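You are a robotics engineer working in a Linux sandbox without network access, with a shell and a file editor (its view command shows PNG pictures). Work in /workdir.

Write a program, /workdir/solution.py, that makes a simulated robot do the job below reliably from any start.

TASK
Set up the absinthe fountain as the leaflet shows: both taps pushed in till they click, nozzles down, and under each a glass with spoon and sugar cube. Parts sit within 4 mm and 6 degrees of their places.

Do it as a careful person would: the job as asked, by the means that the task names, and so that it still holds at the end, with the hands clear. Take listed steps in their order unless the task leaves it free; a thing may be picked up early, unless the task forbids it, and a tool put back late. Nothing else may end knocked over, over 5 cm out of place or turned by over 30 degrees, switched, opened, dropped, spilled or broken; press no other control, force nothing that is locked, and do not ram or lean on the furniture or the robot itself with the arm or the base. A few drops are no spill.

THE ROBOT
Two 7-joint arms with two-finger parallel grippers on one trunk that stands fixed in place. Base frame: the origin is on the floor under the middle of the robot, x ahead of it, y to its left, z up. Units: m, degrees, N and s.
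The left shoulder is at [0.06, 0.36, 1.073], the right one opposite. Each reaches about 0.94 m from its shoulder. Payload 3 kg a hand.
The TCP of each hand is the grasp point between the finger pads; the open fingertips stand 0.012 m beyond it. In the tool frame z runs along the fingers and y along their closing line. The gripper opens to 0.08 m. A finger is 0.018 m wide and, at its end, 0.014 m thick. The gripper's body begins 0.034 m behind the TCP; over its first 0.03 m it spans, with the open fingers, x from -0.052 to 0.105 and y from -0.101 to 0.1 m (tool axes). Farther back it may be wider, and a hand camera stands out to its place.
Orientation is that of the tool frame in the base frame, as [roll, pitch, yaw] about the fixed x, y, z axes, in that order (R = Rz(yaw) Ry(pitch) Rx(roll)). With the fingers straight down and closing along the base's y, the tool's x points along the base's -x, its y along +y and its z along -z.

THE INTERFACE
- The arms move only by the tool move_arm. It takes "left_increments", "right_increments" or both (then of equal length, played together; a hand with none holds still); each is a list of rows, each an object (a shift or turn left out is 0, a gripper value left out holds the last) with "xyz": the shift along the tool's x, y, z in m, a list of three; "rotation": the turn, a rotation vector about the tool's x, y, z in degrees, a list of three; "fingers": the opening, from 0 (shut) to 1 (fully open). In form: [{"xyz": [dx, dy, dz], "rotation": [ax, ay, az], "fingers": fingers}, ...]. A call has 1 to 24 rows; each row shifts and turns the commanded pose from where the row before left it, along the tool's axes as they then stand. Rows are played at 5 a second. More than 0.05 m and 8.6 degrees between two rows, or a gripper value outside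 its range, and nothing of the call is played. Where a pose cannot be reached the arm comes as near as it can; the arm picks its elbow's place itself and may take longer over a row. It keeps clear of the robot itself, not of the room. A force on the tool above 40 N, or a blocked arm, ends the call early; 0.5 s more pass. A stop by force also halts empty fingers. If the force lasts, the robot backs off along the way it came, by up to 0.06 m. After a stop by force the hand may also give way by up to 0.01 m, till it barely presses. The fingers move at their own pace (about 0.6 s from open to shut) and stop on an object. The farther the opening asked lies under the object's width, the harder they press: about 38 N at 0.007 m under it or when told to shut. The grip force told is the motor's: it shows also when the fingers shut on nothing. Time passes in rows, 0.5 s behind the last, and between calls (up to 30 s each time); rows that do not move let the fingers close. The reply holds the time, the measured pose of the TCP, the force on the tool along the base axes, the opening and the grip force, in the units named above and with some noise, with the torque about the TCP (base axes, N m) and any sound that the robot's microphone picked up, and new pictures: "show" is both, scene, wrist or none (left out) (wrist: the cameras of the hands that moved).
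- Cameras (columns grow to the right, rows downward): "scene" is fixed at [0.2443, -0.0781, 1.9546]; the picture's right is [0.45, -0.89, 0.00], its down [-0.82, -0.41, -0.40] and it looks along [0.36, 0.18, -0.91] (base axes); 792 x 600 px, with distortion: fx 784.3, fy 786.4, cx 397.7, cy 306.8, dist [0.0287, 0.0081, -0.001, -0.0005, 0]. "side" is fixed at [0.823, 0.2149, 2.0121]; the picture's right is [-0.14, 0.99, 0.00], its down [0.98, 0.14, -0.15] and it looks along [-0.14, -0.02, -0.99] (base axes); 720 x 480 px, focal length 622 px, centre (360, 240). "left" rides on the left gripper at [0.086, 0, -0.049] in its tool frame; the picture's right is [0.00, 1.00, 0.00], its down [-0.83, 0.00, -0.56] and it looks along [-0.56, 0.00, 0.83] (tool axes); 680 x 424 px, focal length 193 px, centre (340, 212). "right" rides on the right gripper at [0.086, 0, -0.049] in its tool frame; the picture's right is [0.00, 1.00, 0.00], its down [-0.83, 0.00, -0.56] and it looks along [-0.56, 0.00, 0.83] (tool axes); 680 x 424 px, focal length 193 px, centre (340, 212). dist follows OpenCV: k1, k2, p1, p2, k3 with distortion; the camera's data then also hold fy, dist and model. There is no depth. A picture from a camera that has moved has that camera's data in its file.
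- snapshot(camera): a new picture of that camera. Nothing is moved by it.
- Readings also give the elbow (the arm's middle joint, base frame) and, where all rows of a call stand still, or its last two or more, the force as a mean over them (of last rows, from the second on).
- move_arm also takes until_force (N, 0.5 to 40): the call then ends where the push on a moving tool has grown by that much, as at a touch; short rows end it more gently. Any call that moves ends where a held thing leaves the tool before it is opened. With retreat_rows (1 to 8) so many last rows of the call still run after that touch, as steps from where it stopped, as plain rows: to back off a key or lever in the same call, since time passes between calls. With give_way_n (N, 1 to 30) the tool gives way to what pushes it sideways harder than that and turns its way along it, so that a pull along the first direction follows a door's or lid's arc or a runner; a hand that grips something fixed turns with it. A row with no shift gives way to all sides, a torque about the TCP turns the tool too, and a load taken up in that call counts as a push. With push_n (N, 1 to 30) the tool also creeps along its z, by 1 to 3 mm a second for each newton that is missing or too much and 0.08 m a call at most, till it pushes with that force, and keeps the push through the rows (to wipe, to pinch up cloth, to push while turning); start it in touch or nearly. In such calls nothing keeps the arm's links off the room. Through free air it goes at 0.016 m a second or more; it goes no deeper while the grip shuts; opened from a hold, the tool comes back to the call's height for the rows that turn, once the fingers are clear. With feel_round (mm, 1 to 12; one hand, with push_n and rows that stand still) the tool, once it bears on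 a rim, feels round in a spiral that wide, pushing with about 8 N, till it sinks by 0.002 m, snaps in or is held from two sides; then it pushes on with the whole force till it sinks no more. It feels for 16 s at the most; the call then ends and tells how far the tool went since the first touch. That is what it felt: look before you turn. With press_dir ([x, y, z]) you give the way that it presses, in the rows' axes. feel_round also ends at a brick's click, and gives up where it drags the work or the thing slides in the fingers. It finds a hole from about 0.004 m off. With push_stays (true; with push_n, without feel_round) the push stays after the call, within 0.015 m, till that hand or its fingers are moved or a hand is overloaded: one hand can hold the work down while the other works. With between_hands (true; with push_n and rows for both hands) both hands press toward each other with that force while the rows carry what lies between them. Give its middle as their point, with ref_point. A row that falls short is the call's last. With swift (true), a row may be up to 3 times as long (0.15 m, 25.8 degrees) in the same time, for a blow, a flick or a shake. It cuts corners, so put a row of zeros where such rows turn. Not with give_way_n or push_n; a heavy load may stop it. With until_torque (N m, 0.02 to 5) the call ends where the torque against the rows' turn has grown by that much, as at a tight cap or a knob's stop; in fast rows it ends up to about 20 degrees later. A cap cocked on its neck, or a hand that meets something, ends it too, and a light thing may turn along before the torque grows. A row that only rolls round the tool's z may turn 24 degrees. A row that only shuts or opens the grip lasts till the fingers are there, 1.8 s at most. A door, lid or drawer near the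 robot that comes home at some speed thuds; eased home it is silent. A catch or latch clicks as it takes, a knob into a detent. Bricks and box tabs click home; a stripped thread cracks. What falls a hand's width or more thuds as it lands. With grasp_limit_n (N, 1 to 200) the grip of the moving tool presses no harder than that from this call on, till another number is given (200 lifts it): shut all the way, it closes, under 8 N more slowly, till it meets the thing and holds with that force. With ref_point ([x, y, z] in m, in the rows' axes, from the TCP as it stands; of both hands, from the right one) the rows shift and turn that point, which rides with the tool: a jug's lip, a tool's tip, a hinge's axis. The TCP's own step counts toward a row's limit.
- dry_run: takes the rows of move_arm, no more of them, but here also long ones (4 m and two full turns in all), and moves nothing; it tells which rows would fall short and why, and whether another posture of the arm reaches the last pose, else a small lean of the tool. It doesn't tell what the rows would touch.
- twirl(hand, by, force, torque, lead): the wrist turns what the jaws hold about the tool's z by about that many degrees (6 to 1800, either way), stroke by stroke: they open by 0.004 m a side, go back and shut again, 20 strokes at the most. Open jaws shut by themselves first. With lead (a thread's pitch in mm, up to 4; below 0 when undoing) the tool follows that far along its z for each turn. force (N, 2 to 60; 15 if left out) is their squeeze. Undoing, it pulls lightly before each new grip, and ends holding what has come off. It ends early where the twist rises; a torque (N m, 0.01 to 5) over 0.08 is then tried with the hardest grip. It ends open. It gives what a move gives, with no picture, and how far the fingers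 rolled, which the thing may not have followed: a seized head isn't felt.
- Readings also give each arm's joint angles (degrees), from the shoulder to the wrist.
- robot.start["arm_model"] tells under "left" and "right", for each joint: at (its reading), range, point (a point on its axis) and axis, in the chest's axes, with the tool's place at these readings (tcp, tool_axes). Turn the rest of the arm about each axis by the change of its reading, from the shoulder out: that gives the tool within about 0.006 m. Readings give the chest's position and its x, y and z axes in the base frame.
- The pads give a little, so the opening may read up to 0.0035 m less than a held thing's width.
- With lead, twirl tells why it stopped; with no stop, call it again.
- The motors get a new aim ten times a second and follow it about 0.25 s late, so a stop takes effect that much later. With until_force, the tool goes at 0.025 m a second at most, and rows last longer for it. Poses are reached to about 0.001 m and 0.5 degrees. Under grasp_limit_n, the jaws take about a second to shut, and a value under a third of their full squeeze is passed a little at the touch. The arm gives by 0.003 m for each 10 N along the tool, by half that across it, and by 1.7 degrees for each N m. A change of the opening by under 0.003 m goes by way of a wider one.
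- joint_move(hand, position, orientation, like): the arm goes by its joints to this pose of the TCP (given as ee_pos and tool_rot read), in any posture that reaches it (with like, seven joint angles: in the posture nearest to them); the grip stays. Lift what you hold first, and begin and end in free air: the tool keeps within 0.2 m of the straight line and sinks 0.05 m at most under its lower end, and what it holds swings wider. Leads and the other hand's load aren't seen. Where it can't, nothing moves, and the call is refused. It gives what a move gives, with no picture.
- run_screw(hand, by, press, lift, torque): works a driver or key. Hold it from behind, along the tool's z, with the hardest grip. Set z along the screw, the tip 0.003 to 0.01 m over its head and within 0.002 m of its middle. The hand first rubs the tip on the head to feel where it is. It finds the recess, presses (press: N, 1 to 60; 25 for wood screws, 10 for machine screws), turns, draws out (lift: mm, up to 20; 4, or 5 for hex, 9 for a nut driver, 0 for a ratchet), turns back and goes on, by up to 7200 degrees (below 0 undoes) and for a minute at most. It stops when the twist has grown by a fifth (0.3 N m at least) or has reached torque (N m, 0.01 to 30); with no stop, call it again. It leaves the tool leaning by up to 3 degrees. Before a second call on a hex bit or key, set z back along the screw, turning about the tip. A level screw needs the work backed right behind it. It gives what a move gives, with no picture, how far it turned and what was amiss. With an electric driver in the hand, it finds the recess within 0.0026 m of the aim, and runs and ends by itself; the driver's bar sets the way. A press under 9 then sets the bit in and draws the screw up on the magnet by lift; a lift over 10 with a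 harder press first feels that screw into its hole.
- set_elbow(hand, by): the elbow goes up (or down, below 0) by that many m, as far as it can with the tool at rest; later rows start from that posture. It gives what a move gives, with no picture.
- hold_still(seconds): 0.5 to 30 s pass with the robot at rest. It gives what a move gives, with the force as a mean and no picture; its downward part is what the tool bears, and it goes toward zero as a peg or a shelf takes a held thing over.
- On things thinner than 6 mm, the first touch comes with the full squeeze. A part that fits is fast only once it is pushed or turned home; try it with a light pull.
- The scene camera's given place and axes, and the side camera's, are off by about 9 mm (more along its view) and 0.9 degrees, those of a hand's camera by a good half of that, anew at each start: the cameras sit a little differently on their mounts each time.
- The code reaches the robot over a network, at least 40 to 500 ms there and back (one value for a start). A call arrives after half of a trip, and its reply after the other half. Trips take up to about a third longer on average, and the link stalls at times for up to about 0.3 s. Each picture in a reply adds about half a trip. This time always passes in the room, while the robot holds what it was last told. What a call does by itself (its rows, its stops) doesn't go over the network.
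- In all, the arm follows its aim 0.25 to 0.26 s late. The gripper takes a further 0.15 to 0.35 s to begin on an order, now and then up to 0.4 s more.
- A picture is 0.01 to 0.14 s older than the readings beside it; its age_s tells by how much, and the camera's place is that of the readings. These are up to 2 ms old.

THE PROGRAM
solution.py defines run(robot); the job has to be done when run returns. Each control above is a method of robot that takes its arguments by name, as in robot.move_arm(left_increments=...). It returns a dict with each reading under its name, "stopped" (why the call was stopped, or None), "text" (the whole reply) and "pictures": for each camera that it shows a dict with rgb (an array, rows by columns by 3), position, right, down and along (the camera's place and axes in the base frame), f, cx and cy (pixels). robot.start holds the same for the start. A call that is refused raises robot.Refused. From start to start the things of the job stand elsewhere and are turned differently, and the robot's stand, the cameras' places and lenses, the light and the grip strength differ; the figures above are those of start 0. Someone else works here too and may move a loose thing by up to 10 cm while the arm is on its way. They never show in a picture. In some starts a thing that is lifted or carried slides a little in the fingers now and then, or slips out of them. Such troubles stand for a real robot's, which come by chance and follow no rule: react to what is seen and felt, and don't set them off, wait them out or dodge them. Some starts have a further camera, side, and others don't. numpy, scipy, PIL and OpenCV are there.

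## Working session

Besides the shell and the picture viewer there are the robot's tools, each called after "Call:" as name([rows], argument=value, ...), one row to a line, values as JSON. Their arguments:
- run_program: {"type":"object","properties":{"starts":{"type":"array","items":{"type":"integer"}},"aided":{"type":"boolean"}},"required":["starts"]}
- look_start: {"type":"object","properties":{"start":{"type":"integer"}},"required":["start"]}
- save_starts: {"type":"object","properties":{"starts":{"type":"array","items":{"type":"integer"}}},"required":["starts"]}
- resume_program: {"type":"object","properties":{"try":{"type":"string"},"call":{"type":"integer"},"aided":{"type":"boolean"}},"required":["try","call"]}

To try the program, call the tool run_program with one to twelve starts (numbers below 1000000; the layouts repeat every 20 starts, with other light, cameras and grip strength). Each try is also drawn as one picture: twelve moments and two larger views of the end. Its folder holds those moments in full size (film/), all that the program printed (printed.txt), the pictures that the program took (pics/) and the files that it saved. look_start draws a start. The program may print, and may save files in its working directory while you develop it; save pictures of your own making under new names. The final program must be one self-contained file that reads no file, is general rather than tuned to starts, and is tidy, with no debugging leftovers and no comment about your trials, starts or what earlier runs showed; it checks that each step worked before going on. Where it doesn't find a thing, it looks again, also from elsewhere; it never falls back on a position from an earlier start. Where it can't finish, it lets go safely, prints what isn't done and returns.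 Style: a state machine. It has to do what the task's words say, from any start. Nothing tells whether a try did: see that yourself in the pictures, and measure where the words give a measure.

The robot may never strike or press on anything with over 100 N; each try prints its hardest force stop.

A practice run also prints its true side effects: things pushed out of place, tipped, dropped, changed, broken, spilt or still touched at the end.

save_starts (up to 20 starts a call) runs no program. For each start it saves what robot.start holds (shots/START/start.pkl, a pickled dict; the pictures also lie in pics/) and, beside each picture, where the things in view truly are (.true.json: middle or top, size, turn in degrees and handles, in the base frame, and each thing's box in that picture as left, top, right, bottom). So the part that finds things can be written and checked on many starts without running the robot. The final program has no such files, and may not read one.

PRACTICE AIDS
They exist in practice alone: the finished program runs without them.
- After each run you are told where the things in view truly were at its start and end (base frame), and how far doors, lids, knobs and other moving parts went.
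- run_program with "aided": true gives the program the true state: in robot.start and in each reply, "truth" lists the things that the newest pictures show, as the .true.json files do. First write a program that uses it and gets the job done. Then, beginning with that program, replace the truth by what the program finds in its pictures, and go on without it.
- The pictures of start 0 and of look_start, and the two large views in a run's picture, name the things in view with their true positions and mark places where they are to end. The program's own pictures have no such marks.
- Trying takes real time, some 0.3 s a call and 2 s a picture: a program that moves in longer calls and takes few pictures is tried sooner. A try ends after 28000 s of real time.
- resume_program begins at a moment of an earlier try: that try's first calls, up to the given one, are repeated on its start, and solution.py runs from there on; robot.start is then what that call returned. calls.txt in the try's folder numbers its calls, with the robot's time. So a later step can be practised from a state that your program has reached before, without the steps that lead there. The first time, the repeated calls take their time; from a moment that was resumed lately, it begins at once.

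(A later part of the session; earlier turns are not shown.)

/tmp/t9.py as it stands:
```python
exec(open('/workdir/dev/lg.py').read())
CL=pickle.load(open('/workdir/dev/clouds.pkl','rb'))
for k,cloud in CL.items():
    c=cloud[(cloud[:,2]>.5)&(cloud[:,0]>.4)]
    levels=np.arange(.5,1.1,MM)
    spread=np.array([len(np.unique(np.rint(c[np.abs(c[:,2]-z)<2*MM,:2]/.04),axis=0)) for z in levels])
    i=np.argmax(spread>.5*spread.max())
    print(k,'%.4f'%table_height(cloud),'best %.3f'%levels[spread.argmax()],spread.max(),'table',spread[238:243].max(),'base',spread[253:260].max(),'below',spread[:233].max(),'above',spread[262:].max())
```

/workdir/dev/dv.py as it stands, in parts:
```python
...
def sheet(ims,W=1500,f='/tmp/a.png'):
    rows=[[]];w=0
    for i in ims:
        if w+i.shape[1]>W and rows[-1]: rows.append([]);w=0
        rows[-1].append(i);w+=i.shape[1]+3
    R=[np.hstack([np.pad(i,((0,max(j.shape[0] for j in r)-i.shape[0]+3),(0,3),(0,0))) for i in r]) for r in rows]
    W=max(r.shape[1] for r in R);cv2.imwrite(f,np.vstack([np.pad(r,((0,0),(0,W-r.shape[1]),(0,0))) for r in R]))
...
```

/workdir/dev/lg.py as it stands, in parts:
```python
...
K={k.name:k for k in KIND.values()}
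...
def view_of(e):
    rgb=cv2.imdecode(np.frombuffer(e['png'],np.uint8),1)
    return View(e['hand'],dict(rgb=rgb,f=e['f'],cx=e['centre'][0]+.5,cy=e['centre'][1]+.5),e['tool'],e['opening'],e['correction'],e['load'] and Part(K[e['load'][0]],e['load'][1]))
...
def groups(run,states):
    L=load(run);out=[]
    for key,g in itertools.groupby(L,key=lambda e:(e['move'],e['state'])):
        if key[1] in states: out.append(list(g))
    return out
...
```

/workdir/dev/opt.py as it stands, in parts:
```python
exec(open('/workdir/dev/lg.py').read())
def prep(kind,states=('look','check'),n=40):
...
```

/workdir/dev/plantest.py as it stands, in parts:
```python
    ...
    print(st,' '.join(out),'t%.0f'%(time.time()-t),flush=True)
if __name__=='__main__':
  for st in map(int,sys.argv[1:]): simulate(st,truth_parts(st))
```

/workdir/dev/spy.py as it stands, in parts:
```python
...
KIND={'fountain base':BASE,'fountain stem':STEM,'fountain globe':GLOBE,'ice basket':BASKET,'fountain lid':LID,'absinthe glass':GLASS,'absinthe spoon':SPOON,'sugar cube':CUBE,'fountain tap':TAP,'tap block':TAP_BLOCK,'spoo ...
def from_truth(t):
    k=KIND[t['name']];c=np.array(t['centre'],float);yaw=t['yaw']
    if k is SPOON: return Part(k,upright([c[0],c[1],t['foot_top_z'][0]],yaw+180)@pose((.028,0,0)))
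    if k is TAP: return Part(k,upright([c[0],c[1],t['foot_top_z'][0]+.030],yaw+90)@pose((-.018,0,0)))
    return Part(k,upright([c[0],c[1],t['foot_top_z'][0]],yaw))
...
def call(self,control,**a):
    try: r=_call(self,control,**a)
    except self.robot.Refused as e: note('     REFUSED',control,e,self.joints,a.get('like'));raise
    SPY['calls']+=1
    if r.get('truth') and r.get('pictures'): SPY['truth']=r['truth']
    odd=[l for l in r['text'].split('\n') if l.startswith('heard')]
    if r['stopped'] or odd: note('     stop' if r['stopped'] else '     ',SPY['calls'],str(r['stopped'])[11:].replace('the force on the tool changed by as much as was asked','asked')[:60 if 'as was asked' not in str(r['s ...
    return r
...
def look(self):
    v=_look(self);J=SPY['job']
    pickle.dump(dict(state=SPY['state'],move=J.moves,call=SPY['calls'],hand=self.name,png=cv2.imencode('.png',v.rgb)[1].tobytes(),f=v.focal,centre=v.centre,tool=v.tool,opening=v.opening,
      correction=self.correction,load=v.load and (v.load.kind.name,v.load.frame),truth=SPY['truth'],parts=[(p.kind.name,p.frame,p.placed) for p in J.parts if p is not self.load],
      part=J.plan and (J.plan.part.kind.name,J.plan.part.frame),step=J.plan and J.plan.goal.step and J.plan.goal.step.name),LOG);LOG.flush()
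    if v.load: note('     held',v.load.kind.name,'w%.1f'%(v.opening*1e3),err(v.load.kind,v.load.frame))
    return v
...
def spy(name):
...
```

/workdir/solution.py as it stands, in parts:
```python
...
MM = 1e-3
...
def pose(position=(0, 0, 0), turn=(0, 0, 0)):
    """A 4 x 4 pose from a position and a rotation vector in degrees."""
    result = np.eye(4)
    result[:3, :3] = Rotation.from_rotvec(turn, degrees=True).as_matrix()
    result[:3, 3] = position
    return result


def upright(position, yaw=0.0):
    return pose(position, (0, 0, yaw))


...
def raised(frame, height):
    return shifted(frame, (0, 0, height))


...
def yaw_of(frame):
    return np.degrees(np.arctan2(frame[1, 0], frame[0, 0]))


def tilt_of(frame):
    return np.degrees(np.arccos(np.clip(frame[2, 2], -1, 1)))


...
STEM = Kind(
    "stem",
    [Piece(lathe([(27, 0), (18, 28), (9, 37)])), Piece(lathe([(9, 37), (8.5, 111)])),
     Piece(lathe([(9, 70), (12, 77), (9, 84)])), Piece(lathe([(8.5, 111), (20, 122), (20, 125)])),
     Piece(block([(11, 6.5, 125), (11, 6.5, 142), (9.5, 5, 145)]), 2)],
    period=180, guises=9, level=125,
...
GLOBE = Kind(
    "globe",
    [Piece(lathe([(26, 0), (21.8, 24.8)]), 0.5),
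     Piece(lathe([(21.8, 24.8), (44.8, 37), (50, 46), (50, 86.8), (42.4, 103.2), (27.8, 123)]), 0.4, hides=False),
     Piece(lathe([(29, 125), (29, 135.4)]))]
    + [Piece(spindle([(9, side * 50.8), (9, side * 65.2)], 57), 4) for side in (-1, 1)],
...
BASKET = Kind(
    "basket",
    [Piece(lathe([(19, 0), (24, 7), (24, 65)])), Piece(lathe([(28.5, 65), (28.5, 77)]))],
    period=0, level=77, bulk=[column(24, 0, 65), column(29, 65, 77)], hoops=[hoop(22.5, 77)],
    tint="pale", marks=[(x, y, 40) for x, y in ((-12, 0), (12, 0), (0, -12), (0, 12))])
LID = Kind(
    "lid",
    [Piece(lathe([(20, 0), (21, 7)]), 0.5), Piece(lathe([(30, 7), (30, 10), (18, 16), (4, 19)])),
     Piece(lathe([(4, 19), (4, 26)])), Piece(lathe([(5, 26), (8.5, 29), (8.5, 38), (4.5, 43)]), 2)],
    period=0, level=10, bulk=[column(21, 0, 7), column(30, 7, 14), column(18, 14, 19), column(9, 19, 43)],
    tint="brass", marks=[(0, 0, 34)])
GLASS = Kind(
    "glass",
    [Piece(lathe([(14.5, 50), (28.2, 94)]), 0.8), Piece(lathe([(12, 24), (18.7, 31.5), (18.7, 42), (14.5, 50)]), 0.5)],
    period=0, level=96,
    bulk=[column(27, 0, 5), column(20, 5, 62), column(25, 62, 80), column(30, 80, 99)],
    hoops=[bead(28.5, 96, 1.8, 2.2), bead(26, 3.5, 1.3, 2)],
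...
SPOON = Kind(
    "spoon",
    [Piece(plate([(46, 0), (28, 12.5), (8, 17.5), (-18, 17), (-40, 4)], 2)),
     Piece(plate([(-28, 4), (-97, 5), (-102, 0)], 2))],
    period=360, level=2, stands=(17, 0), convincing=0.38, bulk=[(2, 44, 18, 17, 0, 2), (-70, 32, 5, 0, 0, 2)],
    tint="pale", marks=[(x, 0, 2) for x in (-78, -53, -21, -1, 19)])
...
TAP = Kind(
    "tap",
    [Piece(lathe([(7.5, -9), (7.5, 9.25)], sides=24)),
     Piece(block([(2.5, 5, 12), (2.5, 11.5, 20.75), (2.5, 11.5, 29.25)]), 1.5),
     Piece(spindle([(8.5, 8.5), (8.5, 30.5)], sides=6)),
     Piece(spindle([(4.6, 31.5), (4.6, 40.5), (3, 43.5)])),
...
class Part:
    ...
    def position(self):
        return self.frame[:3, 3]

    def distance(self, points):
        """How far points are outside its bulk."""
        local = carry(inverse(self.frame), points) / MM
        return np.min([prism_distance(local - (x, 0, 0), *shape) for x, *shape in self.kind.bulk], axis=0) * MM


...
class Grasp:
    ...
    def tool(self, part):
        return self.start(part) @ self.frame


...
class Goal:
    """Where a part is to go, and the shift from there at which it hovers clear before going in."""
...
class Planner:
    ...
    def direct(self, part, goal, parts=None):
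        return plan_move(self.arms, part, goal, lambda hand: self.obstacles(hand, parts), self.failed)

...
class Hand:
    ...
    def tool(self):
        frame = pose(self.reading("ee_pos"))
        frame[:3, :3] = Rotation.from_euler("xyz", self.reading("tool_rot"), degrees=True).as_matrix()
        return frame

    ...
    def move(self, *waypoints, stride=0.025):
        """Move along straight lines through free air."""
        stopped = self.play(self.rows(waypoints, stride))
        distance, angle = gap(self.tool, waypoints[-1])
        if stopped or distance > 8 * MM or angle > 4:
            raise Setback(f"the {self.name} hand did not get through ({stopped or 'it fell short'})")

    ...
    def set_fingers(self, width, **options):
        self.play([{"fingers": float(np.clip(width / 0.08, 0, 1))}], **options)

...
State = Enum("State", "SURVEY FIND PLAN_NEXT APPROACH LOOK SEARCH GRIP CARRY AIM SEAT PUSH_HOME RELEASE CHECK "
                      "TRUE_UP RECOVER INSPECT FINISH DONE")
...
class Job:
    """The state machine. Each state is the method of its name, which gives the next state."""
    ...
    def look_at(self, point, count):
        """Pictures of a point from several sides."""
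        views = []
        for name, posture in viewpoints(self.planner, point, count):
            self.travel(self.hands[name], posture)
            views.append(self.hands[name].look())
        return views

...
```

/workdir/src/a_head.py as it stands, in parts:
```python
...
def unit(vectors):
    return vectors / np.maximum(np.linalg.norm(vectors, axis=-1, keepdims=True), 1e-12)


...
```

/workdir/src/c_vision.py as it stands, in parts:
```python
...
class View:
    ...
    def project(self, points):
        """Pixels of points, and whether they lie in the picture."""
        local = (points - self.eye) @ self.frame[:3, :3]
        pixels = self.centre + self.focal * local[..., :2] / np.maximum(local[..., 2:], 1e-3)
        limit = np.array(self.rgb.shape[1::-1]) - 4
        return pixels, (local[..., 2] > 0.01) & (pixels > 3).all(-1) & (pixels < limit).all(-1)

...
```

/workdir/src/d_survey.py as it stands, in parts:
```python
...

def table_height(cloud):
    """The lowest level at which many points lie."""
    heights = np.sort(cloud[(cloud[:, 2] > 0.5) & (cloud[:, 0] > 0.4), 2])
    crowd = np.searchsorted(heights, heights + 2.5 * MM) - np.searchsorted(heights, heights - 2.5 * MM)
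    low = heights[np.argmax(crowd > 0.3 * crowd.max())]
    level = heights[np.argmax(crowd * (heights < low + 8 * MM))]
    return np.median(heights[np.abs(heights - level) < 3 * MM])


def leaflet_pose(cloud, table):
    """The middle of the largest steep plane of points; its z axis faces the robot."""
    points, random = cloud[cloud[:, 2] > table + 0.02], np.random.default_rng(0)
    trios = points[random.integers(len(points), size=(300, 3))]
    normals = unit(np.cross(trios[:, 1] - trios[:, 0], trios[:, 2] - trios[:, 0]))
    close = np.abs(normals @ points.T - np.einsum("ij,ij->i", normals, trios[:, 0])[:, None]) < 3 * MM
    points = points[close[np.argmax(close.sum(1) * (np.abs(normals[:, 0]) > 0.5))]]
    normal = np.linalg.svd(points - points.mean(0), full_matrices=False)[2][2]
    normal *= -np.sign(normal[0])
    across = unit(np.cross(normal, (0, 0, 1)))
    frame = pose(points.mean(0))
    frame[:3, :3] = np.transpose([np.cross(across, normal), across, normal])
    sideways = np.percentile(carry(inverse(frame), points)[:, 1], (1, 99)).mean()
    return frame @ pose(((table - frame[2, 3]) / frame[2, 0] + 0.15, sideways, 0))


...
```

```bash
cd /workdir; python3 - <<'E'
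s=open('src/d_survey.py').read()
old=s[s.index('def table_height'):s.index('def leaflet_pose')]
new='''def table_height(cloud):
    """The lowest level at which points lie far and wide."""
    points, levels = cloud[(cloud[:, 2] > 0.5) & (cloud[:, 0] > 0.4)], np.arange(0.5, 1.1, MM)
    spread = np.array([len(np.unique(np.rint(points[np.abs(points[:, 2] - level) < 2 * MM, :2] / 0.04), axis=0))
                       for level in levels])
    lowest = np.argmax(spread > 0.4 * spread.max())
    level = levels[lowest + np.argmax(spread[lowest:lowest + 8])]
    for _ in range(2):
        level = np.median(points[np.abs(points[:, 2] - level) < 3 * MM, 2])
    return float(level)


'''
open('src/d_survey.py','w').write(s.replace(old,new))
E
python3 /tmp/t9.py | awk '{printf "%s ",$2}'; cat > dev/dropbench.py <<'E'

# ---- drop bench: lift, tilt, open the fingers, look
import random as _r
def drop_plan(self):
    if not hasattr(self,'todo'):
        self.rng=np.random.default_rng(int(abs(self.parts[0].position[1])*1e4))
        self.todo=[p for k in (SPOON,TAP,LID,BASKET,GLASS,STEM,GLOBE) for p in self.parts if p.kind is k]
    while self.todo:
        part=self.todo.pop(0);self.moves+=1
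        others=self.others(part)
        room=self.room
        pts=np.array([(x,y,room.table+.02) for x in np.arange(room.front+.1,.82,.03) for y in np.arange(room.right+.1,room.wall-.15,.03)])
        free=np.min([o.distance(pts) for o in others],axis=0)-.15*np.linalg.norm(pts[:,:2]-part.position[:2],axis=1)
        for k in np.argsort(-free)[:12:2]:
            fr=upright((*pts[k,:2],room.table+.0),yaw_of(part.frame)+self.rng.uniform(-40,40))
            if part.kind in(SPOON,TAP): fr=raised(fr,.04)
            plan=self.planner.direct(part,Goal(fr,np.array([0,0,self.rng.uniform(.04,.09)])))
            if plan: self.plan=plan;return State.APPROACH
    return State.FINISH
def drop(self):
    hand,part=self.hand,self.plan.part
    sign=1 if (hand.tool@pose(turn=(0,10,0)))[2,2]>hand.tool[2,2] else -1
    if 180-tilt_of(hand.tool)>10: sign=-sign
    ang={SPOON:10,TAP:10,LID:45}.get(part.kind,35)
    try: hand.move(hand.tool@pose(turn=(0,sign*ang,0)))
    except Setback: pass
    hand.look()
    hand.load=None;hand.set_fingers(.08);hand.call('hold_still',seconds=2)
    part.frame=upright(np.r_[(hand.tool@hand.held)[:2,3],self.room.table])
    hand.move(raised(hand.tool,.05))
    SPY['state']='search';self.look_at(part.position,3)
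    T=[t for t in SPY['truth'] if KIND.get(t['name']) is part.kind]
    if T:
        t=min(T,key=lambda t:np.linalg.norm(np.array(t['centre'][:2])-part.position[:2]))
        print(part.kind.name,'moved %.0f'%(1e3*np.linalg.norm(np.array(t['centre'][:2])-part.position[:2])),t['centre'],t['size'],t['yaw'],t['tilt'],t['foot_top_z'],hand.sounds[-1:])
        part.frame=upright((*t['centre'][:2],self.room.table))
    hand.sounds.clear()
    return State.PLAN_NEXT
Job.plan_next=drop_plan;Job.aim=drop
Job.search=lambda self:(self.sought.clear(),State.PLAN_NEXT)[1]
spy('plan_next');spy('aim')
E
cat src/*.py dev/spy.py dev/dropbench.py > solution.py
```

```text
0.7402 0.7403 0.7397 0.7403 0.7400 0.7409 0.7403 0.7388 0.7406 0.7400 0.7404 0.7400 0.7394 0.7399 0.7398 0.7394 0.7394 0.7404 0.7401 0.7406 0.7408 0.7400 0.7404 0.7401 
```

Call:
run_program(starts=[0,3,4,6,7,9], aided=true)

```text
start 0: the program ran to its end; ended at 668 s after 384 calls; force stops 0; side effects: fountain stem on the floor; picture: runs/025_start0/film.png
truly, at the start (base frame, m): fountain base middle [0.762, 0.231, 0.76], turned -95.0 degrees; fountain stem middle [0.896, 0.593, 0.812], turned 95.0 degrees; fountain globe middle [0.755, 0.482, 0.807], turned -126.0 degrees; ice basket middle [0.625, 0.391, 0.778], turned -50.0 degrees; fountain lid middle [0.735, 0.641, 0.761], turned -140.0 degrees; absinthe glass middle [0.84, -0.005, 0.789], turned 127.0 degrees; absinthe spoon middle [0.592, -0.004, 0.758], turned -166.0 degrees; sugar cube middle [0.786, -0.123, 0.748], turned -98.0 degrees; absinthe glass middle [0.891, -0.174, 0.789], turned 45.0 degrees; absinthe spoon middle [0.608, -0.068, 0.758], turned -166.0 degrees; sugar cube middle [0.569, -0.207, 0.748],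 turned -106.0 degrees; fountain tap middle [0.626, 0.228, 0.776], turned -93.0 degrees; fountain tap middle [0.62, 0.128, 0.776], turned -93.0 degrees; tap block middle [0.623, 0.178, 0.753], turned -93.0 degrees
truly, at the end (base frame, m): fountain base middle [0.762, 0.231, 0.76], turned -95.0 degrees; fountain stem middle [0.518, 0.337, 0.023], turned -14.0 degrees; fountain globe middle [0.88, 0.527, 0.795], turned -52.0 degrees; ice basket middle [0.667, 0.355, 0.767], turned 11.0 degrees; fountain lid middle [0.592, 0.359, 0.758], turned 171.0 degrees; absinthe glass middle [0.807, 0.042, 0.769], turned 122.0 degrees; absinthe spoon middle [0.694, -0.007, 0.751], turned -150.0 degrees; sugar cube middle [0.786, -0.123, 0.748], turned -98.0 degrees; absinthe glass middle [0.776, -0.172, 0.769], turned 109.0 degrees; absinthe spoon middle [0.701, -0.08, 0.751], turned 153.0 degrees; sugar cube middle [0.569, -0.207, 0.748], turned -106.0 degrees; fountain tap middle [0.686, 0.554, 0.749], turned 61.0 degrees; fountain tap middle [0.727, -0.064, 0.751], turned 24.0 degrees; tap block middle [0.623, 0.178, 0.753], turned -93.0 degrees; sugar dish middle [0.642, -0.165, 0.744], turned 9.0 degrees
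spoon moved 34 [0.697, -0.007, 0.751] [0.148, 0.035, 0.002] -151.0 8 [0.739, 0.763] []
spoon moved 26 [0.705, -0.076, 0.751] [0.148, 0.035, 0.002] 159.0 9 [0.738, 0.763] []
tap moved 79 [0.686, 0.554, 0.749] [0.024, 0.059, 0.051] 61.0 89 [0.733, 0.765] []
tap moved 154 [0.756, -0.065, 0.749] [0.024, 0.059, 0.051] 138.0 90 [0.733, 0.765] ['heard: thud']
lid moved 21 [0.582, 0.477, 0.761] [0.06, 0.06, 0.043] -168.0 0 [0.74, 0.783] []
basket moved 73 [0.625, 0.386, 0.767] [0.058, 0.057, 0.077] -29.0 86 [0.728, 0.806] []
glass moved 73 [0.776, -0.172, 0.769] [0.06, 0.058, 0.099] 109.0 88 [0.727, 0.81] ['heard: thud']
Setback in AIM: the right hand did not get through (it fell short).
stem moved 185 [0.518, 0.337, 0.023] [0.054, 0.054, 0.145] -14.0 93 [-0.018, 0.064] ['heard: thud, thud']
globe moved 23 [0.88, 0.527, 0.795] [0.1, 0.1, 0.135] -52.0 62 [0.7, 0.889] []
Not done: base, stem, globe, basket, lid, left glass, right glass, left spoon, right spoon, left cube, right cube, left tap, right tap.

start 3: the program ran to its end; ended at 624 s after 341 calls; force stops 0; side effects: fountain glass a broken; picture: runs/025_start3/film.png
truly, at the start (base frame, m): fountain base middle [0.732, 0.22, 0.76], turned -86.0 degrees; fountain stem middle [0.672, 0.431, 0.812], turned -71.0 degrees; fountain globe middle [0.793, 0.467, 0.807], turned 28.0 degrees; ice basket middle [0.707, 0.665, 0.778], turned 7.0 degrees; fountain lid middle [0.924, 0.548, 0.761], turned 1.0 degrees; absinthe glass middle [0.609, -0.222, 0.789], turned 67.0 degrees; absinthe spoon middle [0.603, 0.014, 0.758], turned 175.0 degrees; sugar cube middle [0.848, 0.246, 0.748], turned 98.0 degrees; absinthe glass middle [0.774, -0.048, 0.789], turned -2.0 degrees; absinthe spoon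 middle [0.597, -0.052, 0.758], turned 175.0 degrees; sugar cube middle [0.555, -0.111, 0.748], turned 172.0 degrees; fountain tap middle [0.586, 0.212, 0.776], turned -82.0 degrees; fountain tap middle [0.6, 0.113, 0.776], turned -82.0 degrees; spoon rest middle [0.611, -0.02, 0.748], turned -95.0 degrees; sugar dish middle [0.66, -0.135, 0.744], turned 0.0 degrees; tap block middle [0.594, 0.163, 0.753], turned -82.0 degrees
truly, at the end (base frame, m): fountain base middle [0.732, 0.22, 0.76], turned -86.0 degrees; fountain stem middle [0.662, 0.416, 0.763], turned -103.0 degrees; fountain globe middle [0.774, 0.457, 0.788], turned -21.0 degrees; ice basket middle [0.607, 0.625, 0.767], turned 6.0 degrees; fountain lid middle [0.924, 0.548, 0.761], turned 1.0 degrees; absinthe glass middle [2.916, 5.832, -59.983], turned 38.0 degrees; absinthe spoon middle [0.719, -0.067, 0.747], turned -83.0 degrees; sugar cube middle [0.848, 0.246, 0.748], turned 98.0 degrees; absinthe glass middle [0.699, -0.129, 0.77], turned -67.0 degrees; absinthe spoon middle [0.763, -0.148, 0.747], turned -180.0 degrees; sugar cube middle [0.555, -0.111, 0.748], turned 172.0 degrees; fountain tap middle [0.658, 0.491, 0.749], turned 82.0 degrees; fountain tap middle [0.738, 0.052, 0.752], turned -118.0 degrees; tap block middle [0.593, 0.163, 0.753], turned -82.0 degrees; back bar lamp switch rocker middle [0.57, 0.735, 1.193], turned to 7.0 degrees (shut -7.0, open 7.0)
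truly, parts that move: back bar lamp switch rocker turns from -7 (shut) to 7 (open) degrees: 7 at the start, 7 to 7 on the way, 7 at the end
spoon moved 41 [0.688, -0.042, 0.755] [0.148, 0.035, 0.002] -150.0 11 [0.739, 0.771] []
spoon moved 30 [0.759, -0.148, 0.747] [0.148, 0.035, 0.002] 180.0 5 [0.74, 0.754] []
tap moved 93 [0.662, 0.492, 0.749] [0.024, 0.059, 0.051] 82.0 89 [0.733, 0.765] ['heard: thud']
tap moved 44 [0.738, 0.052, 0.752] [0.024, 0.059, 0.051] -118.0 75 [0.721, 0.783] []
basket moved 99 [0.607, 0.625, 0.767] [0.058, 0.057, 0.077] 6.0 86 [0.732, 0.801] []
Setback in AIM: the right hand did not get through (it fell short).
glass moved 155 [0.699, -0.129, 0.77] [0.06, 0.058, 0.099] -67.0 86 [0.733, 0.807] ['heard: crash']
stem moved 130 [0.661, 0.41, 0.763] [0.054, 0.054, 0.145] -103.0 93 [0.732, 0.794] []
Setback in AIM: the left hand did not get through (it fell short).
Not done: base, stem, globe, basket, lid, left glass, right glass, left spoon, right spoon, left cube, right cube, left tap, right tap.

start 4: the program ran to its end; ended at 577 s after 365 calls; force stops 1, the hardest at 40 N; side effects: none; picture: runs/025_start4/film.png
truly, at the start (base frame, m): fountain base middle [0.75, 0.165, 0.76], turned -91.0 degrees; fountain stem middle [0.57, 0.392, 0.812], turned -131.0 degrees; fountain globe middle [0.695, 0.438, 0.807], turned 50.0 degrees; ice basket middle [0.619, 0.583, 0.778], turned 26.0 degrees; fountain lid middle [0.795, 0.572, 0.761], turned -140.0 degrees; absinthe glass middle [0.727, -0.273, 0.789], turned 125.0 degrees; absinthe spoon middle [0.742, -0.034, 0.758], turned -170.0 degrees; sugar cube middle [0.593, -0.032, 0.748], turned 154.0 degrees; absinthe glass middle [0.881, -0.157, 0.789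], turned -81.0 degrees; absinthe spoon middle [0.754, -0.099, 0.758], turned -170.0 degrees; sugar cube middle [0.849, 0.087, 0.748], turned -151.0 degrees; fountain tap middle [0.594, 0.215, 0.776], turned -89.0 degrees; fountain tap middle [0.596, 0.115, 0.776], turned -89.0 degrees; tap block middle [0.595, 0.165, 0.753], turned -89.0 degrees; sugar dish middle [0.66, -0.185, 0.744], turned 0.0 degrees; spoon rest middle [0.759, -0.065, 0.748], turned -80.0 degrees
truly, at the end (base frame, m): fountain base middle [0.75, 0.165, 0.76], turned -91.0 degrees; fountain stem middle [0.616, 0.292, 0.763], turned -168.0 degrees; fountain globe middle [0.695, 0.438, 0.807], turned 50.0 degrees; ice basket middle [0.613, 0.569, 0.767], turned 2.0 degrees; fountain lid middle [0.797, 0.465, 0.761], turned -144.0 degrees; absinthe glass middle [0.728, -0.272, 0.789], turned 124.0 degrees; absinthe spoon middle [0.613, -0.063, 0.741], turned 152.0 degrees; sugar cube middle [0.593, -0.032, 0.748], turned 154.0 degrees; absinthe glass middle [0.753, -0.184, 0.794], turned -80.0 degrees; absinthe spoon middle [0.76, -0.233, 0.741], turned 175.0 degrees; sugar cube middle [0.849, 0.087, 0.748], turned -151.0 degrees; fountain tap middle [0.676, 0.263, 0.756], turned -7.0 degrees; fountain tap middle [0.706, -0.071, 0.752], turned 36.0 degrees; tap block middle [0.594, 0.164, 0.753], turned -89.0 degrees; sugar dish middle [0.66, -0.185, 0.744], turned 0.0 degrees
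truly, parts that move: back bar lamp switch rocker turns from -7 (shut) to 7 (open) degrees: 7 at the start, 7 to 7 on the way, 7 at the end
spoon moved 27 [0.76, -0.233, 0.741] [0.148, 0.035, 0.002] 175.0 0 [0.74, 0.742] ['heard: thud']
spoon moved 30 [0.613, -0.063, 0.741] [0.148, 0.035, 0.002] 152.0 0 [0.74, 0.742] ['heard: thud']
tap moved 105 [0.706, -0.071, 0.752] [0.024, 0.059, 0.051] 36.0 74 [0.721, 0.784] []
tap moved 79 [0.687, 0.287, 0.761] [0.024, 0.059, 0.051] -102.0 35 [0.723, 0.799] ['heard: thud']
lid moved 38 [0.797, 0.465, 0.761] [0.06, 0.06, 0.043] -144.0 0 [0.74, 0.783] []
basket moved 93 [0.613, 0.569, 0.767] [0.058, 0.057, 0.077] 2.0 86 [0.726, 0.808] []
glass moved 16 [0.753, -0.184, 0.794] [0.06, 0.058, 0.099] -80.0 11 [0.738, 0.849] []
Setback in CARRY: the right hand did not get through (stopped in row 5 (right hand): the held thing left the tool; the commanded pose is now the measured one).
stem moved 122 [0.616, 0.292, 0.763] [0.054, 0.054, 0.145] -168.0 93 [0.728, 0.797] []
Setback in CARRY: the left hand did not get through (stopped in row 5 (left hand): the held thing left the tool; the commanded pose is now the measured one).
Not done: base, stem, globe, basket, lid, left glass, right glass, left spoon, right spoon, left cube, right cube, left tap, right tap.

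start 6: the program ran to its end; ended at 509 s after 321 calls; force stops 0; side effects: fountain basket on the floor; picture: runs/025_start6/film.png
truly, at the start (base frame, m): fountain base middle [0.816, 0.085, 0.76], turned 84.0 degrees; fountain stem middle [0.587, 0.43, 0.812], turned 14.0 degrees; fountain globe middle [0.763, 0.372, 0.807], turned -78.0 degrees; ice basket middle [0.59, 0.243, 0.778], turned 14.0 degrees; fountain lid middle [0.816, 0.528, 0.761], turned 23.0 degrees; absinthe glass middle [0.876, -0.339, 0.789], turned -25.0 degrees; absinthe spoon middle [0.644, -0.06, 0.758], turned -173.0 degrees; sugar cube middle [0.878, -0.114, 0.748], turned -12.0 degrees; absinthe glass middle [0.793, -0.206, 0.789], turned -8.0 degrees; absinthe spoon middle [0.652, -0.126, 0.758], turned -173.0 degrees; sugar cube middle [0.67, 0.074, 0.748], turned 78.0 degrees; fountain tap middle [0.578, 0.137, 0.776], turned -82.0 degrees; fountain tap middle [0.592, 0.038, 0.776], turned -82.0 degrees; sugar dish middle [0.66, -0.285, 0.744], turned 0.0 degrees; spoon rest middle [0.659, -0.091, 0.748], turned -83.0 degrees; tap block middle [0.585, 0.087, 0.753], turned -82.0 degrees
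truly, at the end (base frame, m): fountain base middle [0.816, 0.085, 0.76], turned 84.0 degrees; fountain stem middle [0.606, 0.451, 0.763], turned 11.0 degrees; fountain globe middle [0.776, 0.304, 0.807], turned -73.0 degrees; ice basket middle [0.766, 0.094, 0.027], turned -133.0 degrees; fountain lid middle [0.816, 0.528, 0.761], turned 23.0 degrees; absinthe glass middle [0.767, -0.231, 0.792], turned -2.0 degrees; absinthe spoon middle [0.677, 0.011, 0.741], turned -141.0 degrees; sugar cube middle [0.878, -0.114, 0.748], turned -12.0 degrees; absinthe glass middle [0.765, -0.282, 0.789], turned -4.0 degrees; absinthe spoon middle [0.735, -0.136, 0.741], turned -148.0 degrees; sugar cube middle [0.67, 0.074, 0.748], turned 78.0 degrees; fountain tap middle [0.759, 0.182, 0.761], turned -89.0 degrees; fountain tap middle [0.756, 0.16, 0.761], turned -100.0 degrees; sugar dish middle [0.66, -0.285, 0.744], turned 0.0 degrees; tap block middle [0.585, 0.087, 0.753], turned -82.0 degrees
spoon moved 29 [0.735, -0.136, 0.741] [0.148, 0.035, 0.002] -148.0 0 [0.74, 0.742] []
spoon moved 29 [0.677, 0.011, 0.741] [0.148, 0.035, 0.002] -141.0 0 [0.74, 0.742] []
tap moved 88 [0.756, 0.16, 0.761] [0.024, 0.059, 0.051] -100.0 36 [0.723, 0.799] ['heard: thud']
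tap moved 87 [0.756, 0.16, 0.761] [0.024, 0.059, 0.051] -100.0 36 [0.723, 0.799] []
basket moved 281 [0.766, 0.094, 0.027] [0.058, 0.057, 0.077] -133.0 86 [-0.012, 0.066] ['heard: thud']
Setback in AIM: the right hand did not get through (it fell short).
Setback in AIM: the right hand did not get through (it fell short).
Setback in AIM: the left hand did not get through (stopped in row 2 (left hand): the arm was blocked; the commanded pose is now the measured one).
globe moved 16 [0.776, 0.304, 0.807] [0.1, 0.1, 0.135] -73.0 0 [0.74, 0.875] []
Not done: base, stem, globe, basket, lid, left glass, right glass, left spoon, right spoon, left cube, right cube, left tap, right tap.

start 7: the program ran to its end; ended at 579 s after 362 calls; force stops 0; side effects: none; picture: runs/025_start7/film.png
truly, at the start (base frame, m): fountain base middle [0.794, 0.252, 0.76], turned -91.0 degrees; fountain stem middle [0.831, 0.639, 0.812], turned -39.0 degrees; fountain globe middle [0.769, 0.492, 0.807], turned 111.0 degrees; ice basket middle [0.62, 0.435, 0.778], turned 122.0 degrees; fountain lid middle [0.638, 0.61, 0.761], turned -64.0 degrees; absinthe glass middle [0.806, -0.114, 0.789], turned -50.0 degrees; absinthe spoon middle [0.589, 0.102, 0.758], turned 167.0 degrees; sugar cube middle [0.552, -0.071, 0.748], turned -86.0 degrees; absinthe glass middle [0.831, -0.011, 0.789], turned -90.0 degrees; absinthe spoon middle [0.574, 0.038, 0.758], turned 167.0 degrees; sugar cube middle [0.702, 0.012, 0.748], turned 13.0 degrees; fountain tap middle [0.602, 0.312, 0.776], turned -79.0 degrees; fountain tap middle [0.62, 0.213, 0.776], turned -79.0 degrees; tap block middle [0.611, 0.263, 0.753], turned -79.0 degrees; spoon rest middle [0.593, 0.067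, 0.748], turned -103.0 degrees; sugar dish middle [0.66, -0.085, 0.744], turned 0.0 degrees
truly, at the end (base frame, m): fountain base middle [0.794, 0.252, 0.76], turned -91.0 degrees; fountain stem middle [0.847, 0.681, 0.763], turned -43.0 degrees; fountain globe middle [0.772, 0.477, 0.807], turned 102.0 degrees; ice basket middle [0.659, 0.549, 0.767], turned 146.0 degrees; fountain lid middle [0.585, 0.578, 0.761], turned -70.0 degrees; absinthe glass middle [0.747, -0.177, 0.789], turned -52.0 degrees; absinthe spoon middle [0.699, -0.009, 0.741], turned 169.0 degrees; sugar cube middle [0.552, -0.071, 0.748], turned -86.0 degrees; absinthe glass middle [0.801, -0.053, 0.768], turned -104.0 degrees; absinthe spoon middle [0.731, 0.057, 0.741], turned 170.0 degrees; sugar cube middle [0.701, 0.013, 0.748], turned 18.0 degrees; fountain tap middle [0.786, 0.405, 0.761], turned 124.0 degrees; fountain tap middle [0.764, 0.135, 0.772], turned -97.0 degrees; tap block middle [0.611, 0.263, 0.753], turned -79.0 degrees
truly, parts that move: back bar lamp switch rocker turns from -7 (shut) to 7 (open) degrees: 7 at the start, 7 to 7 on the way, 7 at the end
spoon moved 30 [0.731, 0.057, 0.741] [0.148, 0.035, 0.002] 170.0 0 [0.74, 0.742] []
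spoon moved 60 [0.699, -0.009, 0.741] [0.148, 0.035, 0.002] 168.0 0 [0.74, 0.742] []
tap moved 119 [0.62, 0.213, 0.776] [0.024, 0.059, 0.051] -79.0 90 [0.746, 0.805] ['heard: thud']
tap moved 94 [0.764, 0.135, 0.772] [0.024, 0.059, 0.051] -97.0 53 [0.732, 0.813] ['heard: thud']
Setback in AIM: the left hand did not get through (stopped in row 2 (left hand): the arm was blocked; the commanded pose is now the measured one).
basket moved 137 [0.659, 0.549, 0.767] [0.058, 0.057, 0.077] 146.0 86 [0.725, 0.808] []
glass moved 49 [0.796, -0.069, 0.768] [0.06, 0.058, 0.099] -104.0 88 [0.727, 0.81] []
Setback in AIM: the right hand did not get through (it fell short).
Setback in AIM: the left hand did not get through (it fell short).
globe moved 35 [0.772, 0.477, 0.807] [0.1, 0.1, 0.135] 102.0 0 [0.74, 0.875] []
Not done: base, stem, globe, basket, lid, left glass, right glass, left spoon, right spoon, left cube, right cube, left tap, right tap.

start 9: the program ran to its end; ended at 621 s after 342 calls; force stops 0; side effects: none; picture: runs/025_start9/film.png
truly, at the start (base frame, m): fountain base middle [0.754, 0.16, 0.76], turned -99.0 degrees; fountain stem middle [0.606, 0.469, 0.812], turned -55.0 degrees; fountain globe middle [0.794, 0.418, 0.807], turned -124.0 degrees; ice basket middle [0.722, 0.557, 0.778], turned -48.0 degrees; fountain lid middle [0.846, 0.576, 0.761], turned 133.0 degrees; absinthe glass middle [0.801, -0.078, 0.789], turned -111.0 degrees; absinthe spoon middle [0.667, -0.068, 0.758], turned 176.0 degrees; sugar cube middle [0.86, -0.222, 0.748], turned 71.0 degrees; absinthe glass middle [0.797, -0.186, 0.789], turned -108.0 degrees; absinthe spoon middle [0.662, -0.134, 0.758], turned 176.0 degrees; sugar cube middle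 [0.763, -0.327, 0.748], turned -122.0 degrees; fountain tap middle [0.587, 0.169, 0.776], turned -82.0 degrees; fountain tap middle [0.601, 0.069, 0.776], turned -82.0 degrees; sugar dish middle [0.66, -0.235, 0.744], turned 0.0 degrees; spoon rest middle [0.676, -0.102, 0.748], turned -94.0 degrees; back bar lamp switch rocker middle [0.57, 0.635, 1.193], turned to 7.0 degrees (shut -7.0, open 7.0)
truly, at the end (base frame, m): fountain base middle [0.754, 0.16, 0.76], turned -99.0 degrees; fountain stem middle [0.641, 0.59, 0.763], turned -92.0 degrees; fountain globe middle [0.658, 0.32, 0.795], turned -127.0 degrees; ice basket middle [0.726, 0.617, 0.767], turned -118.0 degrees; fountain lid middle [0.846, 0.576, 0.761], turned 133.0 degrees; absinthe glass middle [0.76, -0.105, 0.789], turned -117.0 degrees; absinthe spoon middle [0.581, -0.019, 0.741], turned -161.0 degrees; sugar cube middle [0.86, -0.222, 0.748], turned 71.0 degrees; absinthe glass middle [0.777, -0.221, 0.789], turned -103.0 degrees; absinthe spoon middle [0.588, 0.305, 0.741], turned -145.0 degrees; sugar cube middle [0.763, -0.327, 0.748], turned -122.0 degrees; fountain tap middle [0.71, 0.365, 0.749], turned 44.0 degrees; fountain tap middle [0.702, 0.395, 0.749], turned -157.0 degrees; back bar lamp switch rocker middle [0.57, 0.635, 1.193], turned to 7.0 degrees (shut -7.0, open 7.0); tap block middle [0.594, 0.119, 0.753], turned -82.0 degrees; sugar dish middle [0.66, -0.235, 0.744], turned 0.0 degrees
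truly, parts that move: back bar lamp switch rocker turns from -7 (shut) to 7 (open) degrees: 7 at the start, 7 to 7 on the way, 7 at the end
spoon moved 29 [0.588, 0.305, 0.741] [0.148, 0.035, 0.002] -145.0 0 [0.74, 0.742] []
spoon moved 30 [0.581, -0.019, 0.741] [0.148, 0.035, 0.002] -161.0 0 [0.74, 0.742] []
tap moved 67 [0.736, 0.395, 0.758] [0.024, 0.059, 0.051] 179.0 60 [0.719, 0.797] []
tap moved 37 [0.706, 0.362, 0.749] [0.024, 0.059, 0.051] 41.0 89 [0.733, 0.765] []
basket moved 61 [0.712, 0.46, 0.767] [0.058, 0.057, 0.077] -119.0 86 [0.725, 0.809] []
Setback in AIM: the right hand did not get through (it fell short).
Setback in AIM: the right hand did not get through (it fell short).
stem moved 214 [0.641, 0.59, 0.763] [0.054, 0.054, 0.145] -92.0 93 [0.723, 0.803] []
globe moved 40 [0.658, 0.32, 0.795] [0.1, 0.1, 0.135] -127.0 62 [0.701, 0.889] []
Not done: base, stem, globe, basket, lid, left glass, right glass, left spoon, right spoon, left cube, right cube, left tap, right tap.
```

```bash
cd /workdir; cat > dev/drops.py <<'E'
exec(open('/workdir/dev/lg.py').read())
def drops():
    out=[]
    for run in [f'025_start{s}' for s in (0,3,4,6,7,9)]:
        G=groups(run,('search','grip'))
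        for a,g in zip(G,G[1:]):
            if a[0]['state']!='grip' or g[0]['state']!='search': continue
            k=K[a[0]['load'][0]];before=[from_truth(t).position for t in a[0]['truth'] if KIND.get(t['name']) is k and 'size' in t]
            org=a[0]['load'][1][:3,3]
            T={tuple(t['centre']):t for e in g for t in e['truth'] if KIND.get(t['name']) is k and 'size' in t}
            seen=[t for t in a[0]['truth'] if KIND.get(t['name']) is k and 'size' in t and np.linalg.norm(from_truth(t).position-org)>.02]
            T=[t for t in T.values() if all(np.linalg.norm(np.array(t['centre'])-s['centre'])>.004 for s in seen) and t['centre'][2]>.7]
            if not T: continue
            t=min(T,key=lambda t:np.linalg.norm(np.array(t['centre'][:2])-g[0]['part'][1][:2,3]))
            out.append((run[-1]+'.'+str(g[0]['move']),k,g,t))
    return out
def crop(v,c,r=.08,size=190):
    c=np.array(c);uv,_=v.project(c[None]);s=int(v.focal*r/((c-v.eye)@v.frame[:3,2]));u,w=uv[0].astype(int)
    im=np.pad(v.rgb,((300,300),(300,300),(0,0)))[w+300-s:w+300+s,u+300-s:u+300+s,::-1]
    return cv2.resize(im,(size,size),interpolation=cv2.INTER_CUBIC)[::-1,::-1].copy()
if __name__=='__main__':
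    ims=[]
    for name,k,g,t in drops():
        if k.name not in sys.argv[1:] or t['tilt']==0: continue
        v=min([view_of(e) for e in g],key=lambda v:np.linalg.norm(v.eye-t['centre'])/max(unit(np.array(t['centre'])-v.eye)@v.frame[:3,2],.01))
        im=crop(v,t['centre'],{'tap':.05}.get(k.name,.09));cv2.putText(im,f"{name} t{t['tilt']} z{t['centre'][2]}",(2,12),0,.45,(0,255,255),1);ims.append(im)
    sheet(ims,1400)
E
python3 dev/drops.py tap spoon glass globe basket stem
```

```text
(no output)
```

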